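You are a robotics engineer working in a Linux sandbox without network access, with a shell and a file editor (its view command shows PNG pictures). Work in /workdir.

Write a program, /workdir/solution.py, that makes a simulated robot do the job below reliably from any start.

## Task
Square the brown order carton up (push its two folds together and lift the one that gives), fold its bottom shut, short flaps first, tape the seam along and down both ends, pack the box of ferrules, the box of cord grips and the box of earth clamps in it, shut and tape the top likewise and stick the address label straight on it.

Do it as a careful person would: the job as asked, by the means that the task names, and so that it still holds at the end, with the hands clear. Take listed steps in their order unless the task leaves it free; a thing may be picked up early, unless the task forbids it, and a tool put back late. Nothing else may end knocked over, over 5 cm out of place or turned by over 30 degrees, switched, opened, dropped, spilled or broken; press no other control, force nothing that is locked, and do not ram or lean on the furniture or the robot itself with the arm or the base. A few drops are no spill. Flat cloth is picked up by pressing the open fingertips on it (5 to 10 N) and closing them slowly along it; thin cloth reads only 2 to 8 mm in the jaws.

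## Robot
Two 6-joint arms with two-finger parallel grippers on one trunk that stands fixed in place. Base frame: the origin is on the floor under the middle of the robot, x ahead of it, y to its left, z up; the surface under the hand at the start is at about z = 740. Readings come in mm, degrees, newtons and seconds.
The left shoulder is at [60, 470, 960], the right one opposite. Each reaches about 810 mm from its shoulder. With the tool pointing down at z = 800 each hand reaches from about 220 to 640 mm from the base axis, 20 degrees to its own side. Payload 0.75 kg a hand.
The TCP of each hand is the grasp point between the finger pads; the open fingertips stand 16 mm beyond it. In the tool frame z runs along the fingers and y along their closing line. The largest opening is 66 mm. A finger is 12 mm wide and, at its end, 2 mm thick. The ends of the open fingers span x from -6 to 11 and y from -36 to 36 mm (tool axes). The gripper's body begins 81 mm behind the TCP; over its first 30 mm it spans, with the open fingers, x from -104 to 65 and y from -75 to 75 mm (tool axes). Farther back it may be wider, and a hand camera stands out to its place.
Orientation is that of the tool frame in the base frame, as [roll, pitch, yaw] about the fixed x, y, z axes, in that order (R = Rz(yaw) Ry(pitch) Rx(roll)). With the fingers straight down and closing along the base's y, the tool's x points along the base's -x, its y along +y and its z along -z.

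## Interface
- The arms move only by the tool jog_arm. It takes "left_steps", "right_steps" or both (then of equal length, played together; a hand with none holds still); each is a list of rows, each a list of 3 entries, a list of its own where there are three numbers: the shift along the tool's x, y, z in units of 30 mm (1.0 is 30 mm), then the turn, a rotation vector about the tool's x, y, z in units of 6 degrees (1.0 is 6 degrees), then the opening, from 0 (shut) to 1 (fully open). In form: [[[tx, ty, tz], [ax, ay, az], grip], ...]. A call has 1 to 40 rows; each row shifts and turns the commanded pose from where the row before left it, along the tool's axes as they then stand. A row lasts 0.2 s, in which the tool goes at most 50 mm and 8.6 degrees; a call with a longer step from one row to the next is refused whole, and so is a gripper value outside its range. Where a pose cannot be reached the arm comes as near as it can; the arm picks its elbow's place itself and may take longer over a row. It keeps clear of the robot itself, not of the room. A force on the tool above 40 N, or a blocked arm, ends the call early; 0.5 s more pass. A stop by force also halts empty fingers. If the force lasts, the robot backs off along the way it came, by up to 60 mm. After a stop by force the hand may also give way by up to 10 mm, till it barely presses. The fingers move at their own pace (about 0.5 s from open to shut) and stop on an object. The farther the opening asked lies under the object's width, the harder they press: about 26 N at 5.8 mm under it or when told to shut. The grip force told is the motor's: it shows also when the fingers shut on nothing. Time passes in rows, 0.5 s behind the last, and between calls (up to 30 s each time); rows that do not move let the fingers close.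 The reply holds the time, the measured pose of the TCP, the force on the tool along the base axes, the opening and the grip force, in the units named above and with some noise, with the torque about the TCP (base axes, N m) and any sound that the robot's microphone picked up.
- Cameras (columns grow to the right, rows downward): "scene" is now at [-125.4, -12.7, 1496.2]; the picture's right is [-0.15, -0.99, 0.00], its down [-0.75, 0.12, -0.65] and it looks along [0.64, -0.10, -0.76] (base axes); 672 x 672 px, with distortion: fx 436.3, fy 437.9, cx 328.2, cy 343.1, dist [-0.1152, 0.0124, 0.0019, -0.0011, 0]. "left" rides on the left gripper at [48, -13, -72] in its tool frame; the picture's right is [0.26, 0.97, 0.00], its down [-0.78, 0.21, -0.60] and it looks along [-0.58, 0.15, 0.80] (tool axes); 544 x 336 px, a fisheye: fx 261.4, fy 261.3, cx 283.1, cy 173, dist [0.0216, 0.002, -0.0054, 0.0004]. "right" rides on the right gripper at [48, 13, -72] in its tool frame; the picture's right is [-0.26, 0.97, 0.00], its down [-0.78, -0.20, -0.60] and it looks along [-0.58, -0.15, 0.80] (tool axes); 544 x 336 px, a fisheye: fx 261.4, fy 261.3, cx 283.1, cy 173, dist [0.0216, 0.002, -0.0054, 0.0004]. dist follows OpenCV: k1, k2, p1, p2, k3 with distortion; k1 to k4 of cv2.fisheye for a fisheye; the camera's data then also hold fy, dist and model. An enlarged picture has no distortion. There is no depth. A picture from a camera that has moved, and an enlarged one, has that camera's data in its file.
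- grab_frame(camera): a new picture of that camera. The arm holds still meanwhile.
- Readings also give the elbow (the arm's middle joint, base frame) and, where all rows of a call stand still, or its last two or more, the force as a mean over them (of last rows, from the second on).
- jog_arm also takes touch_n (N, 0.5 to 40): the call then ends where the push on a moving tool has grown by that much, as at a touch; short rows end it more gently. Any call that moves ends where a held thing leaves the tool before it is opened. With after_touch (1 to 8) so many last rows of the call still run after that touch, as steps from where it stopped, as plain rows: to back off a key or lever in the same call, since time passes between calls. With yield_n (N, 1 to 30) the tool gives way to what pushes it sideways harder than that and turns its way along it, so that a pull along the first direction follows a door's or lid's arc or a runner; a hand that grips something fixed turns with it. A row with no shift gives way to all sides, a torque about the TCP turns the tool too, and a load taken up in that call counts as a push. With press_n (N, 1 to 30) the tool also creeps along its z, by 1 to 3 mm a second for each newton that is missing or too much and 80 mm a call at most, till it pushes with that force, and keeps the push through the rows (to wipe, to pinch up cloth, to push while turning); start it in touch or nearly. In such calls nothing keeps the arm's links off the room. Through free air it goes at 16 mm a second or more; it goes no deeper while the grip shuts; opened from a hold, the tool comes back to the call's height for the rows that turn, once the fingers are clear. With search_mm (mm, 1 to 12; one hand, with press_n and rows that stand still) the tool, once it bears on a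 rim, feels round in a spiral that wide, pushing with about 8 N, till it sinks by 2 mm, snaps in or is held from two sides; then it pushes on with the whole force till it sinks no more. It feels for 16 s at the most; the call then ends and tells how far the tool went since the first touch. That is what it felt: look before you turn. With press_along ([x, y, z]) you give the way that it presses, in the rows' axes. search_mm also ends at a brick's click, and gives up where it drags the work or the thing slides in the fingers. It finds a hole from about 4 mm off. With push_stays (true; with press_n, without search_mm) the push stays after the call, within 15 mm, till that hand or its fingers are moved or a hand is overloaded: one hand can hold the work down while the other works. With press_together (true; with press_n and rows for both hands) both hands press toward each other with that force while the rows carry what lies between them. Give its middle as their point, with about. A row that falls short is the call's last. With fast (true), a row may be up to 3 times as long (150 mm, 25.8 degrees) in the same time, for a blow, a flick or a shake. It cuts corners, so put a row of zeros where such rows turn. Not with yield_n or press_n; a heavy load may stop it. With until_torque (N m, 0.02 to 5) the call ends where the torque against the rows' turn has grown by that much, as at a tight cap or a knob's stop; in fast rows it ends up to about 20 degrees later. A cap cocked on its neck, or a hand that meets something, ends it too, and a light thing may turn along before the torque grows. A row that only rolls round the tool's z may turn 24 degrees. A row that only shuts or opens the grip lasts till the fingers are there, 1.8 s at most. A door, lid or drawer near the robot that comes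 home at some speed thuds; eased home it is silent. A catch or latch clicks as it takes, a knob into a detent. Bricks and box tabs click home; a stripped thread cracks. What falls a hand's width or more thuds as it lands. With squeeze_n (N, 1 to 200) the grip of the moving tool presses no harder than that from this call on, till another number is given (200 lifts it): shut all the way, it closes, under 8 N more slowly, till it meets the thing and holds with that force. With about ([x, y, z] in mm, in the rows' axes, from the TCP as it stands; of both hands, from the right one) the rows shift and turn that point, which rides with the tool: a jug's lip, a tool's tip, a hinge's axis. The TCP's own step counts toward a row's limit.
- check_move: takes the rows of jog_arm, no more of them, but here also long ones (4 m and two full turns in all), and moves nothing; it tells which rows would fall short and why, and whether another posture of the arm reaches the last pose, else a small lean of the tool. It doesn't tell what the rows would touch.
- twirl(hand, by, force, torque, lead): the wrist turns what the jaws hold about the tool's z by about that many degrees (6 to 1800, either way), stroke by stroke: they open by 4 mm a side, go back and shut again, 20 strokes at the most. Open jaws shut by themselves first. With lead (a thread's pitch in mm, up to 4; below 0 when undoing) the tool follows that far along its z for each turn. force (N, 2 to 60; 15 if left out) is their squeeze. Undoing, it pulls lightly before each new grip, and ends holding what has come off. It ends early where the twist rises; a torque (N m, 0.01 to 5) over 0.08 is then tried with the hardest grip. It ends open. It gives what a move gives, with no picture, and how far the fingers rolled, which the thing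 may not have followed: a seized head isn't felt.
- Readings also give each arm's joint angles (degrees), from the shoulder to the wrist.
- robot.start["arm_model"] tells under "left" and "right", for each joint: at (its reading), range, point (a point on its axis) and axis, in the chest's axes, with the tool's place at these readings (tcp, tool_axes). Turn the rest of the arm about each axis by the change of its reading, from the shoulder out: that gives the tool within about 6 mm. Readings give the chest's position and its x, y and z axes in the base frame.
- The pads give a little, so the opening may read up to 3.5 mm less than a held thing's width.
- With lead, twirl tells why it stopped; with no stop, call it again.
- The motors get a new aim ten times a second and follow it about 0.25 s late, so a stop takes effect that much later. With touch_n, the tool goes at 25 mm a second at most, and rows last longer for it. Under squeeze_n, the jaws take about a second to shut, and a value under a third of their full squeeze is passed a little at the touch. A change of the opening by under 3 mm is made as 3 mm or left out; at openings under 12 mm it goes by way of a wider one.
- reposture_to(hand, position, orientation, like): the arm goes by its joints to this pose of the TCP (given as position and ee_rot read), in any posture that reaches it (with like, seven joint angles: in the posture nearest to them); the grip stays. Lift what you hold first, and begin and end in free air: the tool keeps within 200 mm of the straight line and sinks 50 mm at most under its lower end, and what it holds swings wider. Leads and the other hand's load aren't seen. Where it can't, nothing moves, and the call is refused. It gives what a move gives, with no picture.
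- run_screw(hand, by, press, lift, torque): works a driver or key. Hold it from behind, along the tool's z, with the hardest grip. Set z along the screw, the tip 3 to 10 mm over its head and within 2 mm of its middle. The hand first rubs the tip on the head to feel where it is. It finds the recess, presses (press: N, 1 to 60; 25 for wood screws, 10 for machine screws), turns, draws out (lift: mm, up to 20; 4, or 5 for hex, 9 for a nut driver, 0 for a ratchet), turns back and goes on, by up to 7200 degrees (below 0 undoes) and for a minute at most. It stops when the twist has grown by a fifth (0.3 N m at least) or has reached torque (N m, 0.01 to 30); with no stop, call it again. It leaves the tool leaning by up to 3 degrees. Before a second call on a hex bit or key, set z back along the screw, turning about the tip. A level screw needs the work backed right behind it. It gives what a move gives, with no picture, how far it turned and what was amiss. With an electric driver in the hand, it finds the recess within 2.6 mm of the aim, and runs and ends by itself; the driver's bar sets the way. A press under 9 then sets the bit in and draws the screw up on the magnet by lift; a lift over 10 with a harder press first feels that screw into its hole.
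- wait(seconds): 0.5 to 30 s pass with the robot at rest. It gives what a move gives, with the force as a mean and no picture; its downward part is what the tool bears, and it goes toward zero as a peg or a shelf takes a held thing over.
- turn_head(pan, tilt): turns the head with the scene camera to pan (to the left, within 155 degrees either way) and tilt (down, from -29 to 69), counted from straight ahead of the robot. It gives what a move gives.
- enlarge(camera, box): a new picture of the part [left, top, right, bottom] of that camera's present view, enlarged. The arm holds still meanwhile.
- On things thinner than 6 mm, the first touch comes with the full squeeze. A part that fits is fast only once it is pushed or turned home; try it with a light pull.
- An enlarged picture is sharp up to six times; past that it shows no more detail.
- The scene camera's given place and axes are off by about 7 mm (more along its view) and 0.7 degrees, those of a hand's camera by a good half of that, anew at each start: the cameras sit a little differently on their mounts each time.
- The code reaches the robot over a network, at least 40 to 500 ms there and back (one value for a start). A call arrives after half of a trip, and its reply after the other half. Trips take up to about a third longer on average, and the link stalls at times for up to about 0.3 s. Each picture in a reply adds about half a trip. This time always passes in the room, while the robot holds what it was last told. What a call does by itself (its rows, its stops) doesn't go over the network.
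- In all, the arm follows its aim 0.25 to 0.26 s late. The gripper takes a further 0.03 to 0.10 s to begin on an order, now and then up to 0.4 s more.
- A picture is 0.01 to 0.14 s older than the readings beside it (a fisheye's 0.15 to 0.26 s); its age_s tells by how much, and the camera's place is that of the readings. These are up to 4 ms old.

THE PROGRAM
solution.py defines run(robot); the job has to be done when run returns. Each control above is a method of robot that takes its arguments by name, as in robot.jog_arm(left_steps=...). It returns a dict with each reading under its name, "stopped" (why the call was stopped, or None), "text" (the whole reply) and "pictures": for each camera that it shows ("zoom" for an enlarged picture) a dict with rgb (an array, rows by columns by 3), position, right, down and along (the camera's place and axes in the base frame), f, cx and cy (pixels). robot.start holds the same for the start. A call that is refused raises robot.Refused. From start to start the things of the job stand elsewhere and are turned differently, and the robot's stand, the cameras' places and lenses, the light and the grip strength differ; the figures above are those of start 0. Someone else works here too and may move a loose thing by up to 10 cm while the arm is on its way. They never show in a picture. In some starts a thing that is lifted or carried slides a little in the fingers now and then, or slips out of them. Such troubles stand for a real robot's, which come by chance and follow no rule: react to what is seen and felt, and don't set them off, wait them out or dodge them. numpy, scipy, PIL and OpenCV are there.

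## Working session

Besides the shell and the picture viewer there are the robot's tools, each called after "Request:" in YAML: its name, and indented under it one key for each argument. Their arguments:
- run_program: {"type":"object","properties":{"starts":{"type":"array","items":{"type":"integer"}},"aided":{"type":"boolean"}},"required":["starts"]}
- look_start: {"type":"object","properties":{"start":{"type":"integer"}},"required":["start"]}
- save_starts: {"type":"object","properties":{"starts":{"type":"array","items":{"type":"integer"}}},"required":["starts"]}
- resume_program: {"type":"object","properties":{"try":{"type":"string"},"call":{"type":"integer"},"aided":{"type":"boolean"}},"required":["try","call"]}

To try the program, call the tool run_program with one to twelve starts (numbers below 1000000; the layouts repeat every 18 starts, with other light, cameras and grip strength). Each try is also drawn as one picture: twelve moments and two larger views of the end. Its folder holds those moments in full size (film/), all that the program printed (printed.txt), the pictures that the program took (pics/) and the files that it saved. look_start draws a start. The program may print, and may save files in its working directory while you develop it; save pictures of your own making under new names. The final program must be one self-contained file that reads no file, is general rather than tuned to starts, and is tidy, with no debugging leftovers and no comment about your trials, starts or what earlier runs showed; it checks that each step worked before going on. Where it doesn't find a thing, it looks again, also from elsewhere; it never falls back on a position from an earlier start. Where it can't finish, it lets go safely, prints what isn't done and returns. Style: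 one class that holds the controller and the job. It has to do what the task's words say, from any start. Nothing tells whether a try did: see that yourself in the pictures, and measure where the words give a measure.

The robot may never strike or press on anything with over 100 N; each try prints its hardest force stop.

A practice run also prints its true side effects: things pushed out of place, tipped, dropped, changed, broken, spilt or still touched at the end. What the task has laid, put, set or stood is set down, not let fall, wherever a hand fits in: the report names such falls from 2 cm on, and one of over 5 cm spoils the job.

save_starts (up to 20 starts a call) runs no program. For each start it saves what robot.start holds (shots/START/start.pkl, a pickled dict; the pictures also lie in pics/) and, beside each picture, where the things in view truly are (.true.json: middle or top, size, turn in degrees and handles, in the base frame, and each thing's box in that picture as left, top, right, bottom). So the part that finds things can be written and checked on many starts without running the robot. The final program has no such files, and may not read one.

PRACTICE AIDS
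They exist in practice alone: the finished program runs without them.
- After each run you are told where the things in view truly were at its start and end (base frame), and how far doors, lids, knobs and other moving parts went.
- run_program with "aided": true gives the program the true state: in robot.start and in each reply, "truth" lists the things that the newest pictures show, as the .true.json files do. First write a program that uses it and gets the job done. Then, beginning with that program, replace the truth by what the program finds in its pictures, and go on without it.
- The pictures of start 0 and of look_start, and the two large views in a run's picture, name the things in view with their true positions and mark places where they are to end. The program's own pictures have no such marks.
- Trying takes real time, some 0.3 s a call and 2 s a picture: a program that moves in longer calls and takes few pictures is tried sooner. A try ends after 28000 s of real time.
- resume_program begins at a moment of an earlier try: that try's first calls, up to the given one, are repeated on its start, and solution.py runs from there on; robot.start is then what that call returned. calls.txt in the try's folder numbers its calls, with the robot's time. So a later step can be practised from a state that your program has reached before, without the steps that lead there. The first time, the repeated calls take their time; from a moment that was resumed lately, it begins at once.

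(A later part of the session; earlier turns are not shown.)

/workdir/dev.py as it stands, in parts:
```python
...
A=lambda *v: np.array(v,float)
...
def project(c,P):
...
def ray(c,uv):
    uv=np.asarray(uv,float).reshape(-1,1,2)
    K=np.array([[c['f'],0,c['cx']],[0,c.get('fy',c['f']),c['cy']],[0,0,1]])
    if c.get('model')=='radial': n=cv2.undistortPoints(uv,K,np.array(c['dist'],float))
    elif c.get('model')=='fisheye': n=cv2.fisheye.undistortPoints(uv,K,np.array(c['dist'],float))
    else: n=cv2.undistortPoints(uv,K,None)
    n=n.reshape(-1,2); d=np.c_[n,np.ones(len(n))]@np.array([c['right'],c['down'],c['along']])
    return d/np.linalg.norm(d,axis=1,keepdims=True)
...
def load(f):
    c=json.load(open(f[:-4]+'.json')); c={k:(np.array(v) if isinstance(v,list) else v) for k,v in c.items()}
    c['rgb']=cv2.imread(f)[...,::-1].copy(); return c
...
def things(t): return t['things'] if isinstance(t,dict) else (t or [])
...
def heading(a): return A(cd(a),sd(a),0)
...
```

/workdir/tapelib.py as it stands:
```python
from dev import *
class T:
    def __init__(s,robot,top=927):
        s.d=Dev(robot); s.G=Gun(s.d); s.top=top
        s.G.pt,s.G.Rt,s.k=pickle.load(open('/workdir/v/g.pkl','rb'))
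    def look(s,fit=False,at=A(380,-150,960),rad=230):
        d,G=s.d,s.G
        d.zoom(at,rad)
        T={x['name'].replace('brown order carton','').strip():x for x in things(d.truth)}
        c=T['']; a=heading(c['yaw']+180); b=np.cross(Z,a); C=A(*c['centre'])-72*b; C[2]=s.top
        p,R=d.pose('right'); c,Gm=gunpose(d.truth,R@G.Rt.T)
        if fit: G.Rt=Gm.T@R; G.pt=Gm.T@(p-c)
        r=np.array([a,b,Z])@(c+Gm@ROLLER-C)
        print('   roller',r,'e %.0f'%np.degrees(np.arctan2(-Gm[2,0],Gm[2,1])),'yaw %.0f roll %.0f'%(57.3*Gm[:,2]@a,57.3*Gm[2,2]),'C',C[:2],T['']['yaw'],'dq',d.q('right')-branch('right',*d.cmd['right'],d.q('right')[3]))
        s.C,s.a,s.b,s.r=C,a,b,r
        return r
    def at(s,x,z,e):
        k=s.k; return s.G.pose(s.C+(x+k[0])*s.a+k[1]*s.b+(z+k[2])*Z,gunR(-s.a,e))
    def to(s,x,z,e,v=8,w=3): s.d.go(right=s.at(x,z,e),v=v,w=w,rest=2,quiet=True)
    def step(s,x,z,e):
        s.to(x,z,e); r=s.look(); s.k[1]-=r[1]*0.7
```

Request:
run_program:
  starts: [3,0,10]
  aided: true

```text
start 3: the program ran to its end; ended at 358 s after 131 calls; force stops 0; side effects: none; picture: runs/077_start3/film.png
truly, at the start (base frame, mm): brown order carton middle [385.0, -100.0, 742.0], turned -75.0 degrees; box of ferrules middle [299.0, 115.0, 765.0], turned -87.0 degrees; brown order carton inside top [337.0, -113.0, 813.0], turned -75.0 degrees; box of cord grips middle [391.0, 115.0, 766.0], turned -94.0 degrees; box of earth clamps middle [483.0, 115.0, 764.0], turned -88.0 degrees; address label middle [470.0, 266.0, 815.0], turned -87.0 degrees; order tray middle [391.0, 115.0, 745.0], turned -90.0 degrees; brown order carton left bottom flap middle [293.0, -93.0, 748.0], turned to 0.0 degrees (shut 90.0, open 0.0); brown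 order carton front bottom flap middle [297.0, -124.0, 742.0], turned to 0.0 degrees (shut 90.0, open 0.0); brown order carton left wall middle [377.0, -71.0, 748.0], turned to 2.0 degrees (shut 90.0, open 0.0); label feeder middle [503.0, 268.0, 777.0], turned -87.0 degrees; brown order carton left top flap middle [462.0, -48.0, 748.0], turned to 0.0 degrees (shut 90.0, open 0.0); brown order carton back bottom flap middle [333.0, -259.0, 751.0], turned to 0.0 degrees (shut 90.0, open 0.0); brown order carton front top flap middle [473.0, -76.0, 742.0], turned to 0.0 degrees (shut 90.0, open 0.0); brown order carton back wall middle [421.0, -235.0, 751.0], turned to 178.0 degrees (shut 90.0, open 0.0); brown order carton back top flap middle [510.0, -211.0, 751.0], turned to 0.0 degrees (shut 90.0, open 0.0)
truly, at the end (base frame, mm): brown order carton middle [385.0, -100.0, 742.0], turned -75.0 degrees; box of ferrules middle [299.0, 115.0, 765.0], turned -87.0 degrees; brown order carton inside top [337.0, -113.0, 813.0], turned -75.0 degrees; box of cord grips middle [391.0, 115.0, 766.0], turned -94.0 degrees; box of earth clamps middle [483.0, 115.0, 764.0], turned -88.0 degrees; address label middle [470.0, 266.0, 815.0], turned -87.0 degrees; orange work t-shirt middle [573.0, 519.0, 780.0], its own corners (two of the hem, then the upper outer ends) [[451.0, 522.0, 742.0], [582.0, 531.0, 742.0], [475.0, 406.0, 749.0], [488.0, 583.0, 741.0]], the middle of its top edge [688.0, 493.0, 745.0], 14% lying open; green tape gun middle [511.0, -467.0, 769.0], turned 3.0 degrees
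truly, parts that move: brown order carton left bottom flap turns from 90 (shut) to 0 (open) degrees: 0 at the start, 0 to 0 on the way, 0 at the end; brown order carton front bottom flap turns from 90 (shut) to 0 (open) degrees: 0 at the start, 0 to 0 on the way, 0 at the end; brown order carton left wall turns from 90 (shut) to 0 (open) degrees: 2 at the start, 2 to 2 on the way, 2 at the end; brown order carton left top flap turns from 90 (shut) to 0 (open) degrees: 0 at the start, 0 to 0 on the way, 0 at the end; brown order carton back bottom flap turns from 90 (shut) to 0 (open) degrees: 0 at the start, 0 to 0 on the way, 0 at the end; brown order carton front top flap turns from 90 (shut) to 0 (open) degrees: 0 at the start, 0 to 0 on the way, 0 at the end; brown order carton back wall turns from 90 (shut) to 0 (open) degrees: 178 at the start, 178 to 178 on the way, 178 at the end; brown order carton back top flap turns from 90 (shut) to 0 (open) degrees: 0 at the start, 0 to 0 on the way, 0 at the end

start 0: the program ran to its end; ended at 336 s after 131 calls; force stops 0; side effects: none; picture: runs/077_start0/film.png
truly, at the start (base frame, mm): brown order carton middle [408.0, -176.0, 742.0], turned -93.0 degrees; box of ferrules middle [296.0, 17.0, 765.0], turned -86.0 degrees; brown order carton inside top [358.0, -173.0, 813.0], turned -93.0 degrees; box of cord grips middle [388.0, 19.0, 766.0], turned -93.0 degrees; box of earth clamps middle [480.0, 20.0, 764.0], turned -87.0 degrees; address label middle [476.0, 187.0, 815.0], turned -93.0 degrees; brown order carton back top flap middle [492.0, -320.0, 751.0], turned to 0.0 degrees (shut 90.0, open 0.0); brown order carton back wall middle [401.0, -315.0, 751.0], turned to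 178.0 degrees (shut 90.0, open 0.0); order tray middle [388.0, 19.0, 745.0], turned -89.0 degrees; label feeder middle [509.0, 185.0, 777.0], turned -93.0 degrees; brown order carton back bottom flap middle [309.0, -311.0, 751.0], turned to 0.0 degrees (shut 90.0, open 0.0); brown order carton front top flap middle [499.0, -180.0, 742.0], turned to 0.0 degrees (shut 90.0, open 0.0); green tape gun middle [485.0, -535.0, 769.0], turned 3.0 degrees; brown order carton left top flap middle [497.0, -150.0, 748.0], turned to 0.0 degrees (shut 90.0, open 0.0); carton leaflet middle [693.0, -194.0, 873.0], turned -95.0 degrees; brown order carton left wall middle [409.0, -146.0, 748.0], turned to 2.0 degrees (shut 90.0, open 0.0)
truly, at the end (base frame, mm): box of ferrules middle [296.0, 17.0, 765.0], turned -86.0 degrees; brown order carton inside top [358.0, -173.0, 813.0], turned -93.0 degrees; box of cord grips middle [388.0, 19.0, 766.0], turned -93.0 degrees; box of earth clamps middle [480.0, 20.0, 764.0], turned -87.0 degrees; address label middle [476.0, 187.0, 815.0], turned -93.0 degrees; green tape gun middle [485.0, -535.0, 769.0], turned 3.0 degrees; brown order carton right bottom flap middle [312.0, -341.0, 744.0], turned to -0.0 degrees (shut 90.0, open 0.0); brown order carton back bottom flap middle [309.0, -311.0, 751.0], turned to 0.0 degrees (shut 90.0, open 0.0); orange work t-shirt middle [573.0, 419.0, 780.0], its own corners (two of the hem, then the upper outer ends) [[451.0, 422.0, 742.0], [582.0, 431.0, 742.0], [475.0, 306.0, 749.0], [487.0, 483.0, 741.0]], the middle of its top edge [688.0, 393.0, 745.0], 14% lying open; brown order carton right wall middle [399.0, -346.0, 744.0], turned to 2.0 degrees (shut 90.0, open 0.0)
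truly, parts that move: brown order carton back top flap turns from 90 (shut) to 0 (open) degrees: 0 at the start, 0 to 0 on the way, 0 at the end; brown order carton back wall turns from 90 (shut) to 0 (open) degrees: 178 at the start, 178 to 178 on the way, 178 at the end; brown order carton back bottom flap turns from 90 (shut) to 0 (open) degrees: 0 at the start, 0 to 0 on the way, 0 at the end; brown order carton front top flap turns from 90 (shut) to 0 (open) degrees: 0 at the start, 0 to 0 on the way, 0 at the end; brown order carton left top flap turns from 90 (shut) to 0 (open) degrees: 0 at the start, 0 to 0 on the way, 0 at the end; brown order carton left wall turns from 90 (shut) to 0 (open) degrees: 2 at the start, 2 to 2 on the way, 2 at the end; brown order carton right bottom flap turns from 90 (shut) to 0 (open) degrees: -0 at the start, -0 to -0 on the way, -0 at the end; brown order carton left bottom flap turns from 90 (shut) to 0 (open) degrees: 0 at the start, 0 to 0 on the way, 0 at the end

start 10: the program ran to its end; ended at 342 s after 131 calls; force stops 0; side effects: none; picture: runs/077_start10/film.png
truly, at the start (base frame, mm): box of ferrules middle [359.0, 42.0, 765.0], turned -88.0 degrees; brown order carton inside top [331.0, -151.0, 813.0], turned -91.0 degrees; box of cord grips middle [451.0, 41.0, 766.0], turned -95.0 degrees; box of earth clamps middle [543.0, 40.0, 764.0], turned -89.0 degrees; address label middle [509.0, 208.0, 815.0], turned -97.0 degrees; brown order carton back wall middle [378.0, -292.0, 751.0], turned to 178.0 degrees (shut 90.0, open 0.0); brown order carton back top flap middle [469.0, -294.0, 751.0], turned to 0.0 degrees (shut 90.0, open 0.0); brown order carton back bottom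 flap middle [286.0, -290.0, 751.0], turned to 0.0 degrees (shut 90.0, open 0.0); brown order carton front top flap middle [472.0, -154.0, 742.0], turned to 0.0 degrees (shut 90.0, open 0.0); brown order carton left wall middle [382.0, -122.0, 748.0], turned to 2.0 degrees (shut 90.0, open 0.0); brown order carton left top flap middle [469.0, -124.0, 748.0], turned to 0.0 degrees (shut 90.0, open 0.0); brown order carton front bottom flap middle [290.0, -150.0, 742.0], turned to 0.0 degrees (shut 90.0, open 0.0); brown order carton left bottom flap middle [294.0, -120.0, 748.0], turned to 0.0 degrees (shut 90.0, open 0.0); green tape gun middle [486.0, -535.0, 769.0], turned -1.0 degrees; orange work t-shirt middle [573.0, 469.0, 780.0], its own corners (two of the hem, then the upper outer ends) [[451.0, 472.0, 742.0], [582.0, 481.0, 742.0], [475.0, 356.0, 749.0], [488.0, 533.0, 741.0]], the middle of its top edge [688.0, 443.0, 745.0], 14% lying open; carton leaflet middle [750.0, -195.0, 873.0], turned -96.0 degrees
truly, at the end (base frame, mm): box of ferrules middle [359.0, 42.0, 765.0], turned -88.0 degrees; brown order carton inside top [331.0, -151.0, 813.0], turned -91.0 degrees; box of cord grips middle [451.0, 41.0, 766.0], turned -95.0 degrees; box of earth clamps middle [543.0, 40.0, 764.0], turned -89.0 degrees; address label middle [509.0, 208.0, 815.0], turned -97.0 degrees; green tape gun middle [486.0, -535.0, 769.0], turned -1.0 degrees; orange work t-shirt middle [573.0, 469.0, 780.0], its own corners (two of the hem, then the upper outer ends) [[451.0, 472.0, 742.0], [582.0, 481.0, 742.0], [475.0, 356.0, 749.0], [488.0, 533.0, 741.0]], the middle of its top edge [688.0, 443.0, 745.0], 14% lying open; brown order carton right bottom flap middle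 [289.0, -320.0, 744.0], turned to -0.0 degrees (shut 90.0, open 0.0)
truly, parts that move: brown order carton back wall turns from 90 (shut) to 0 (open) degrees: 178 at the start, 178 to 178 on the way, 178 at the end; brown order carton back top flap turns from 90 (shut) to 0 (open) degrees: 0 at the start, 0 to 0 on the way, 0 at the end; brown order carton back bottom flap turns from 90 (shut) to 0 (open) degrees: 0 at the start, 0 to 0 on the way, 0 at the end; brown order carton front top flap turns from 90 (shut) to 0 (open) degrees: 0 at the start, 0 to 0 on the way, 0 at the end; brown order carton left wall turns from 90 (shut) to 0 (open) degrees: 2 at the start, 2 to 2 on the way, 2 at the end; brown order carton left top flap turns from 90 (shut) to 0 (open) degrees: 0 at the start, 0 to 0 on the way, 0 at the end; brown order carton front bottom flap turns from 90 (shut) to 0 (open) degrees: 0 at the start, 0 to 0 on the way, 0 at the end; brown order carton left bottom flap turns from 90 (shut) to 0 (open) degrees: 0 at the start, 0 to 0 on the way, 0 at the end
```

```bash
cd /workdir; ls -d runs/07[7-9]* runs/08*; ls -la runs/077_start3 | head
```

```text
runs/077_start0
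runs/077_start10
runs/077_start3
total 43760
drwxr-xr-x  4 agent agent     4096 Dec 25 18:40 .
drwxr-xr-x 81 agent agent     4096 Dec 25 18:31 ..
-rw-r--r--  1 agent agent 43463157 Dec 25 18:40 cal.pkl
-rw-r--r--  1 agent agent     2624 Jan  1  1970 calls.txt
drwxr-xr-x  2 agent agent     4096 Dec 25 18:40 film
-rw-r--r--  1 agent agent  1170984 Jan  1  1970 film.png
-rw-r--r--  1 agent agent   141565 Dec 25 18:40 log.pkl
drwxr-xr-x  2 agent agent     4096 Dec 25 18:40 pics
-rw-r--r--  1 agent agent        0 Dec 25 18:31 printed.txtls: cannot access 'runs/08*': No such file or directory
```

```bash
cd /workdir; cat > v/reg.py <<'E'
import sys; sys.path.insert(0,'/workdir')
from dev import *
from scipy.optimize import least_squares
XR=(220,640); YR=(-660,520)
def grid(z=740):
    xx,yy=np.meshgrid(np.arange(XR[0],XR[1],1.),np.arange(YR[0],YR[1],1.),indexing='ij')
    return np.dstack([xx,yy,np.full_like(xx,z)])
def warp(c,P):
    uv=project(c,P).astype(np.float32); H,W=c['rgb'].shape[:2]
    m=(uv[...,0]>2)&(uv[...,0]<W-3)&(uv[...,1]>2)&(uv[...,1]<H-3)&((P-c['position'])@c['along']>20)
    return cv2.remap(c['rgb'],uv[...,0],uv[...,1],cv2.INTER_LINEAR),m
def mosaic(cs):
    P=grid(); acc=np.zeros(P.shape); wt=np.zeros(P.shape[:2])
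    for c in cs:
        im,m=warp(c,P); w=cv2.distanceTransform(m.astype(np.uint8),cv2.DIST_L2,3)**2*(1 if c.get('model')!='radial' else 1e-6)
        acc+=im*w[...,None]; wt+=w
    return (acc/np.maximum(wt,1e-9)[...,None]).astype(np.uint8)
if __name__=='__main__':
    D=pickle.load(open('runs/077_start3/cal.pkl','rb')); print([c['rgb'].shape for c in D['scene']][:3],{k:v for k,v in D['hand'][0][1].items() if k!='rgb'})
    M=mosaic(D['scene']); o=[M]
    for k in (0,1,27):
        im,m=warp(D['hand'][k][1],grid()); o.append(im*m[...,None])
    cv2.imwrite('v/m.png',np.vstack([x[::-1,::-1,::-1] for x in o]))
E
python3 v/reg.py
```

```text
[(672, 672, 3), (672, 672, 3), (672, 672, 3)] {'position': array([ 429.4,   90.7, 1011.6]), 'right': array([-0.9, -0.3,  0.2]), 'down': array([-0.3,  1. ,  0.1]), 'along': array([-0.2,  0. , -1. ]), 'f': 261.4, 'cx': 283.1, 'cy': 173.0, 'fy': 261.3, 'dist': array([ 0.,  0., -0.,  0.]), 'model': 'fisheye', 'age_s': 0.202}/workdir/v/reg.py:15: RuntimeWarning: overflow encountered in square
  im,m=warp(c,P); w=cv2.distanceTransform(m.astype(np.uint8),cv2.DIST_L2,3)**2*(1 if c.get('model')!='radial' else 1e-6)
/workdir/v/reg.py:16: RuntimeWarning: invalid value encountered in multiply
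  acc+=im*w[...,None]; wt+=w
/workdir/v/reg.py:17: RuntimeWarning: invalid value encountered in divide
  return (acc/np.maximum(wt,1e-9)[...,None]).astype(np.uint8)
/workdir/v/reg.py:17: RuntimeWarning: invalid value encountered in cast
  return (acc/np.maximum(wt,1e-9)[...,None]).astype(np.uint8)
```

View /workdir/v/m.png

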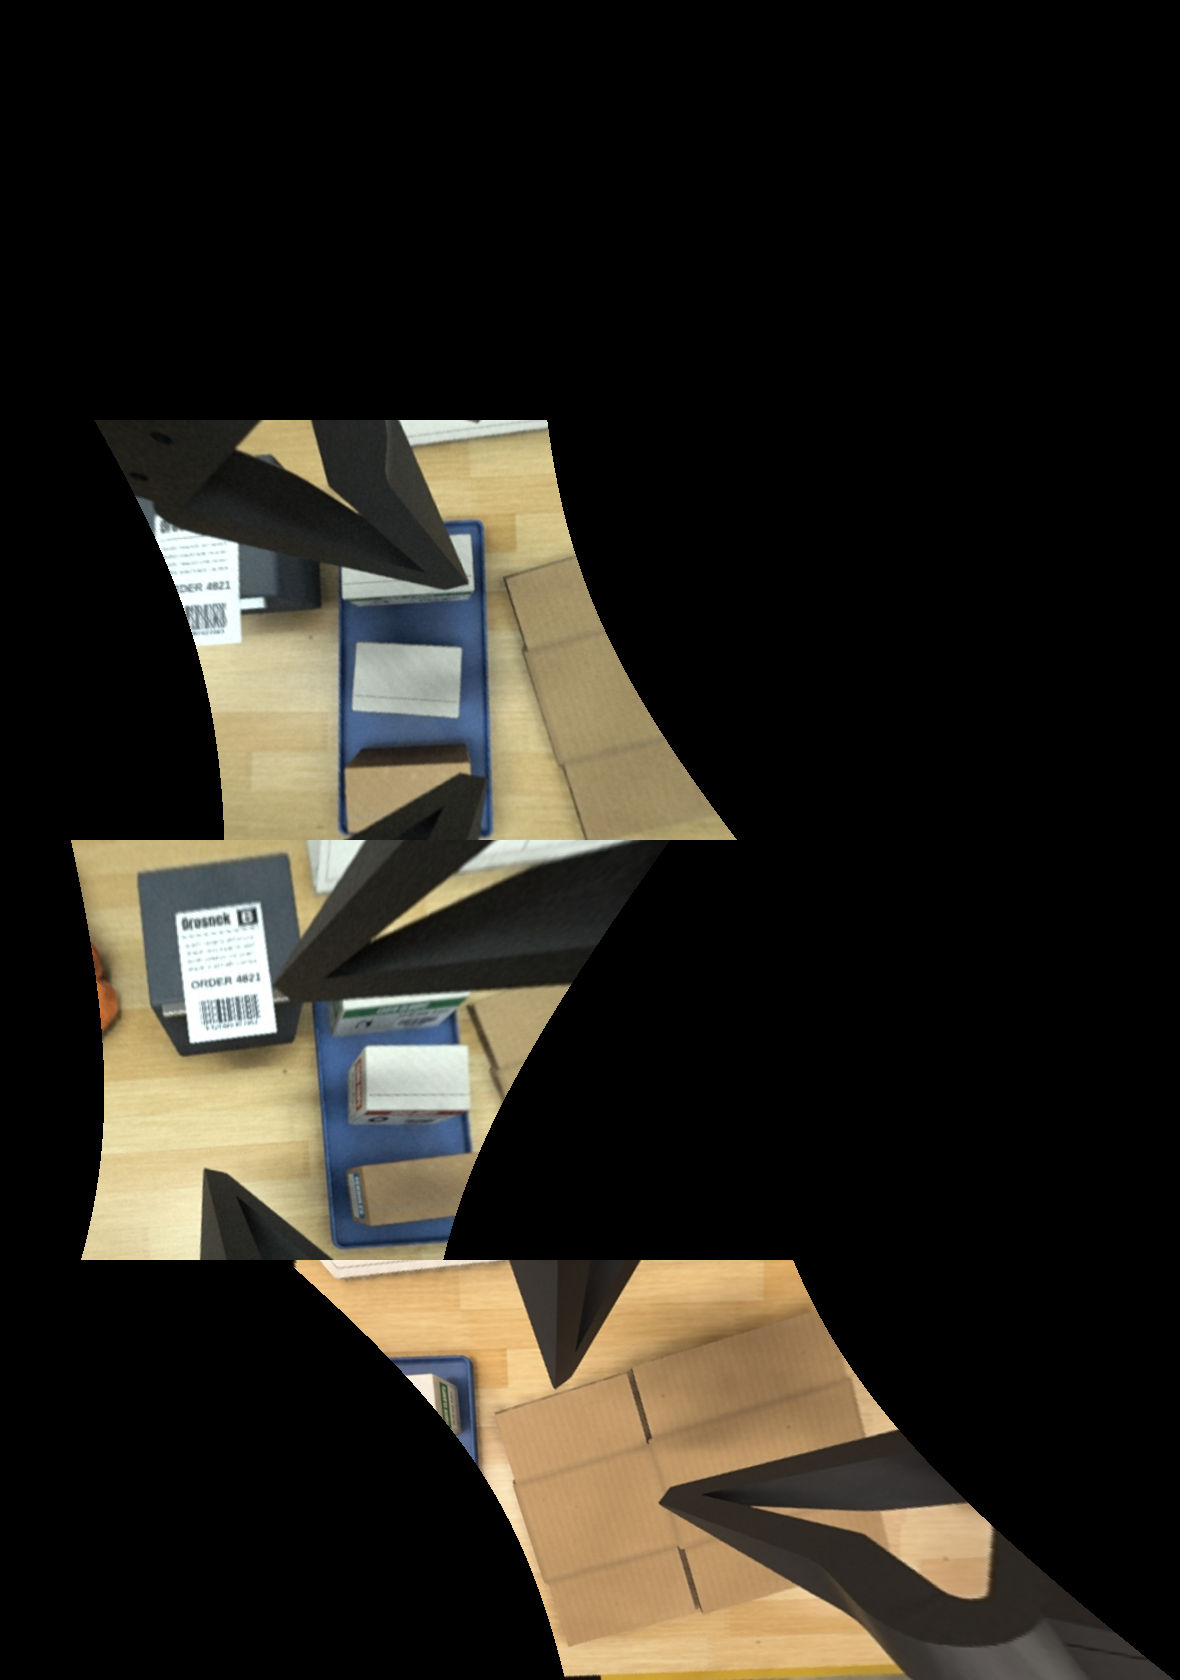

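```bash
cd /workdir; cat > v/reg.py <<'E'
import sys; sys.path.insert(0,'/workdir')
from dev import *
from scipy.optimize import least_squares
XR=(220,640); YR=(-660,520)
def grid(z=740):
    xx,yy=np.meshgrid(np.arange(XR[0],XR[1],1.),np.arange(YR[0],YR[1],1.),indexing='ij')
    return np.dstack([xx,yy,np.full_like(xx,z)])
def warp(c,P):
    uv=project(c,P).astype(np.float32); H,W=c['rgb'].shape[:2]
    m=(uv[...,0]>2)&(uv[...,0]<W-3)&(uv[...,1]>2)&(uv[...,1]<H-3)&((P-c['position'])@c['along']>20)
    return cv2.remap(c['rgb'],uv[...,0],uv[...,1],cv2.INTER_LINEAR),m
def mosaic(cs,P):
    acc=np.zeros(P.shape); wt=np.zeros(P.shape[:2])
    for c in cs:
        im,m=warp(c,P); w=np.minimum(cv2.distanceTransform(m.astype(np.uint8),cv2.DIST_L2,3),200)**2*(1 if c.get('model')!='radial' else 1e-6)
        acc+=im*w[...,None]; wt+=w
    return (acc/np.maximum(wt,1e-9)[...,None]).astype(np.uint8)
def moved(c,v):
    R=Ro.from_rotvec(np.radians(v[3:])).as_matrix()
    return dict(c,position=c['position']+v[:3],right=R@c['right'],down=R@c['down'],along=R@c['along'])
def band(im):
    g=np.log(im.astype(np.float32).mean(2)+10); g=cv2.GaussianBlur(g,(0,0),1.2)-cv2.GaussianBlur(g,(0,0),6)
    return g/np.sqrt(cv2.GaussianBlur(g*g,(0,0),8)+1e-5)
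def woody(im):
    h=cv2.cvtColor(cv2.GaussianBlur(im,(0,0),1),cv2.COLOR_RGB2HSV); return (h[...,0]>=8)&(h[...,0]<=34)&(h[...,1]>35)&(h[...,1]<175)&(h[...,2]>75)
def matches(ref,okref,c,P,reach,half=20,step=14):
    im,m=warp(c,P); m&=woody(im); g=band(im); k=np.ones((2*half+7,)*2,np.uint8)
    good=cv2.erode(m.astype(np.uint8),k,borderValue=0)>0; out=[]
    for i in range(half,P.shape[0]-half,step):
        for j in range(half,P.shape[1]-half,step):
            if not good[i,j]: continue
            i0,j0=max(0,i-half-reach),max(0,j-half-reach)
            s=cv2.matchTemplate(ref[i0:i+half+reach+1,j0:j+half+reach+1],g[i-half:i+half+1,j-half:j+half+1],cv2.TM_CCOEFF_NORMED)
            _,best,_,(u,v)=cv2.minMaxLoc(s)
            if best<.45 or not(0<u<s.shape[1]-1 and 0<v<s.shape[0]-1) or not okref[i0+v+half,j0+u+half]: continue
            du=.5*(s[v,u-1]-s[v,u+1])/(s[v,u-1]-2*best+s[v,u+1]-1e-9); dv=.5*(s[v-1,u]-s[v+1,u])/(s[v-1,u]-2*best+s[v+1,u]-1e-9)
            out.append((P[i,j],P[i0+v+half,j0+u+half]+A(dv,du,0),best))
    return out
def register(ref,okref,c,P):
    v=np.zeros(6)
    for reach,sc in ((34,5),(14,2),(5,.7),(4,.5)):
        cc=moved(c,v); M=matches(ref,okref,cc,P,reach)
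        if len(M)<12: return None,len(M),0
        uv=project(cc,A(*[m[0] for m in M])); Q=A(*[m[1] for m in M])
        def res(x):
            k=moved(c,x); d=ray(k,uv); e=k['position']+d*((Q[:,2]-k['position'][2])/d[:,2])[:,None]-Q
            return np.r_[e[:,:2].ravel(),x[:3]/15*sc,x[3:]/4*sc]
        for s in (sc*3,sc): r=least_squares(res,v,loss='cauchy',f_scale=s); v=r.x
        e=np.linalg.norm(r.fun[:-6].reshape(-1,2),axis=1)
    return v,int((e<1).sum()),float(np.median(e))
if __name__=='__main__':
  for st in sys.argv[1:]:
    D=pickle.load(open(f'runs/077_start{st}/cal.pkl','rb')); P=grid()
    T=json.load(open(f'shots/{st}/pics/000_scene.true.json')); T=things(T)
    c=next(x for x in T if x['name']=='brown order carton'); u=heading(c['yaw']); n=np.cross(Z,u); s=(P-A(*c['centre']))@u; t=(P-A(*c['centre']))@n
    on=(s>-103)&(s<243)&(abs(t)<127); P[on,2]=747+6*np.minimum((s[on]+100)/140,1)-4*np.maximum(0,(s[on]-40)/200)
    M=mosaic(D['scene'],P); cv2.imwrite(f'v/mos{st}.png',M[::-1,::-1,::-1]); ref=band(M); okref=cv2.erode(woody(M).astype(np.uint8),np.ones((31,31),np.uint8))>0
    out=[]
    for h,c,q,qc,pose in D['hand']:
        v,n,e=register(ref,okref,c,P); out.append((h,{k:x for k,x in c.items() if k!='rgb'},q,qc,pose,v,n,e)); print(h[0],q.round(),v,n,round(e,2),flush=True)
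    pickle.dump(out,open(f'v/reg{st}.pkl','wb'))
E
time python3 v/reg.py 3 | cut -c1-120 | awk 'NR%2==0'
```

```text
l [ 58.  12. 113. -37.  73. -34.] [ 0.8 -8.2 -0.7  1.  -3.1 -4.3] 121 0.27
l [ 26.   4. 114.  23.  58.  74.] [-12.9   3.2 -11.4   3.6  -3.   -2. ] 199 0.24
l [ 62.  52.  39.  -5. 120. -13.] [-3.7 -1.8 -8.3  1.3 -4.5 -1. ] 136 0.26
l [  56.   42.   60.  -46.   89. -158.] [-14.9 -10.9  -1.9   1.9  -4.4  -3.3] 189 0.49
l [ 17.   2. 120.  30.  76.  -8.] [-34.1  28.5 -34.3  -1.9  -8.1   0.3] 15 1.73
l [ 36.  19. 110.  86.  53.  12.] [-17.5  30.2 -36.2  -4.1  -0.4  -0.2] 23 1.85
l [ 49.  14. 113.  78.  31.  45.] [-19.7   2.7 -16.1   3.6  -2.9  -1.7] 223 0.36
l [  56.   19.  105.  -40.   42. -121.] [-15.9 -12.5  -1.9   1.1  -2.8  -4.3] 142 0.32
l [ 32.   1. 129.  26.  25.  72.] [-15.5   1.4 -10.5   2.8  -3.3  -2.9] 108 0.29
l [  62.   17.  102.  -45.   66. -103.] [-11.5 -13.6  -1.7   1.1  -3.4  -4.1] 209 0.32
l [ 46.  -3. 126. -55.  24. -92.] [-12.7 -16.8  -1.2   1.7  -1.8  -4.7] 218 0.74
l [48. 51. 56. 67. 52. 48.] [-21.3  26.9 -44.4  -5.   -3.1   1. ] 24 1.76
l [ 49.  13. 110. -46.  81. -66.] [ -2.4 -13.3  -0.4   1.8  -3.4  -4.4] 174 0.28
r [38. 43. 60. 21. 75. 79.] [-2.3  9.4  0.7  0.2  2.9 -2.2] 227 0.35
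r [  54.   38.   68.  -27.   59. -121.] [ 2.  -2.5 -3.3  1.   1.3 -3.4] 246 0.49
r [ 11.   7. 120.  28.  44.  10.] [-7.  17.1 -0.4  1.4  2.8 -2.6] 253 0.58
r [ 40.  20. 101.  52.  56.  69.] [-0.2 10.   2.1  0.5  3.4 -1.5] 138 0.28
r [ 32.  -9. 132.  15.  46.  87.] [-0.2 13.6 -1.7  0.9  2.8 -2.8] 327 0.35
r [30. 42. 64. 29. 99. 38.] [-5.3 10.3  2.4 -0.8  2.7 -1.9] 272 0.4
r [55. 32. 67.  9. 96. 45.] [-4.5  7.5  2.3 -0.8  2.  -2.6] 463 0.36
r [ 45.  24.  93.  20.  38. 108.] [ 1.8  8.5 -0.8  1.   3.2 -2.3] 255 0.3
r [37. 31. 81. 18. 72. 45.] [-5.4 11.1  1.8 -0.1  2.8 -2.6] 311 0.43
r [ -5.   9. 127.  28.  80.  10.] [-4.8 18.8  2.7  0.2  2.4 -2.3] 200 0.28
r [ 40.  23.  89.   1.  72. -45.] [-9.1  3.  -2.7 -0.3  1.8 -3.1] 390 0.52
r [ 51.  40.  59. -12. 107. -12.] [-7.5  2.9  1.1 -0.4  1.  -3. ] 380 0.38
r [ 53. -10. 144. -82.  28. -30.] [ 2.  -0.4 -4.5  1.7  0.2 -3.7] 354 0.5
real	0m36.028s
user	0m34.742s
sys	0m1.877s
```

```bash
cd /workdir; ls; wc -l dev.py tapelib.py v/*.py
```

```text
__pycache__
dev.py
mont.py
pics
runs
shots
solution.py
start0
states
t1.py
tapelib.py
v
  308 dev.py
   21 tapelib.py
    9 v/an.py
   23 v/hand.py
   61 v/reg.py
  422 total
```

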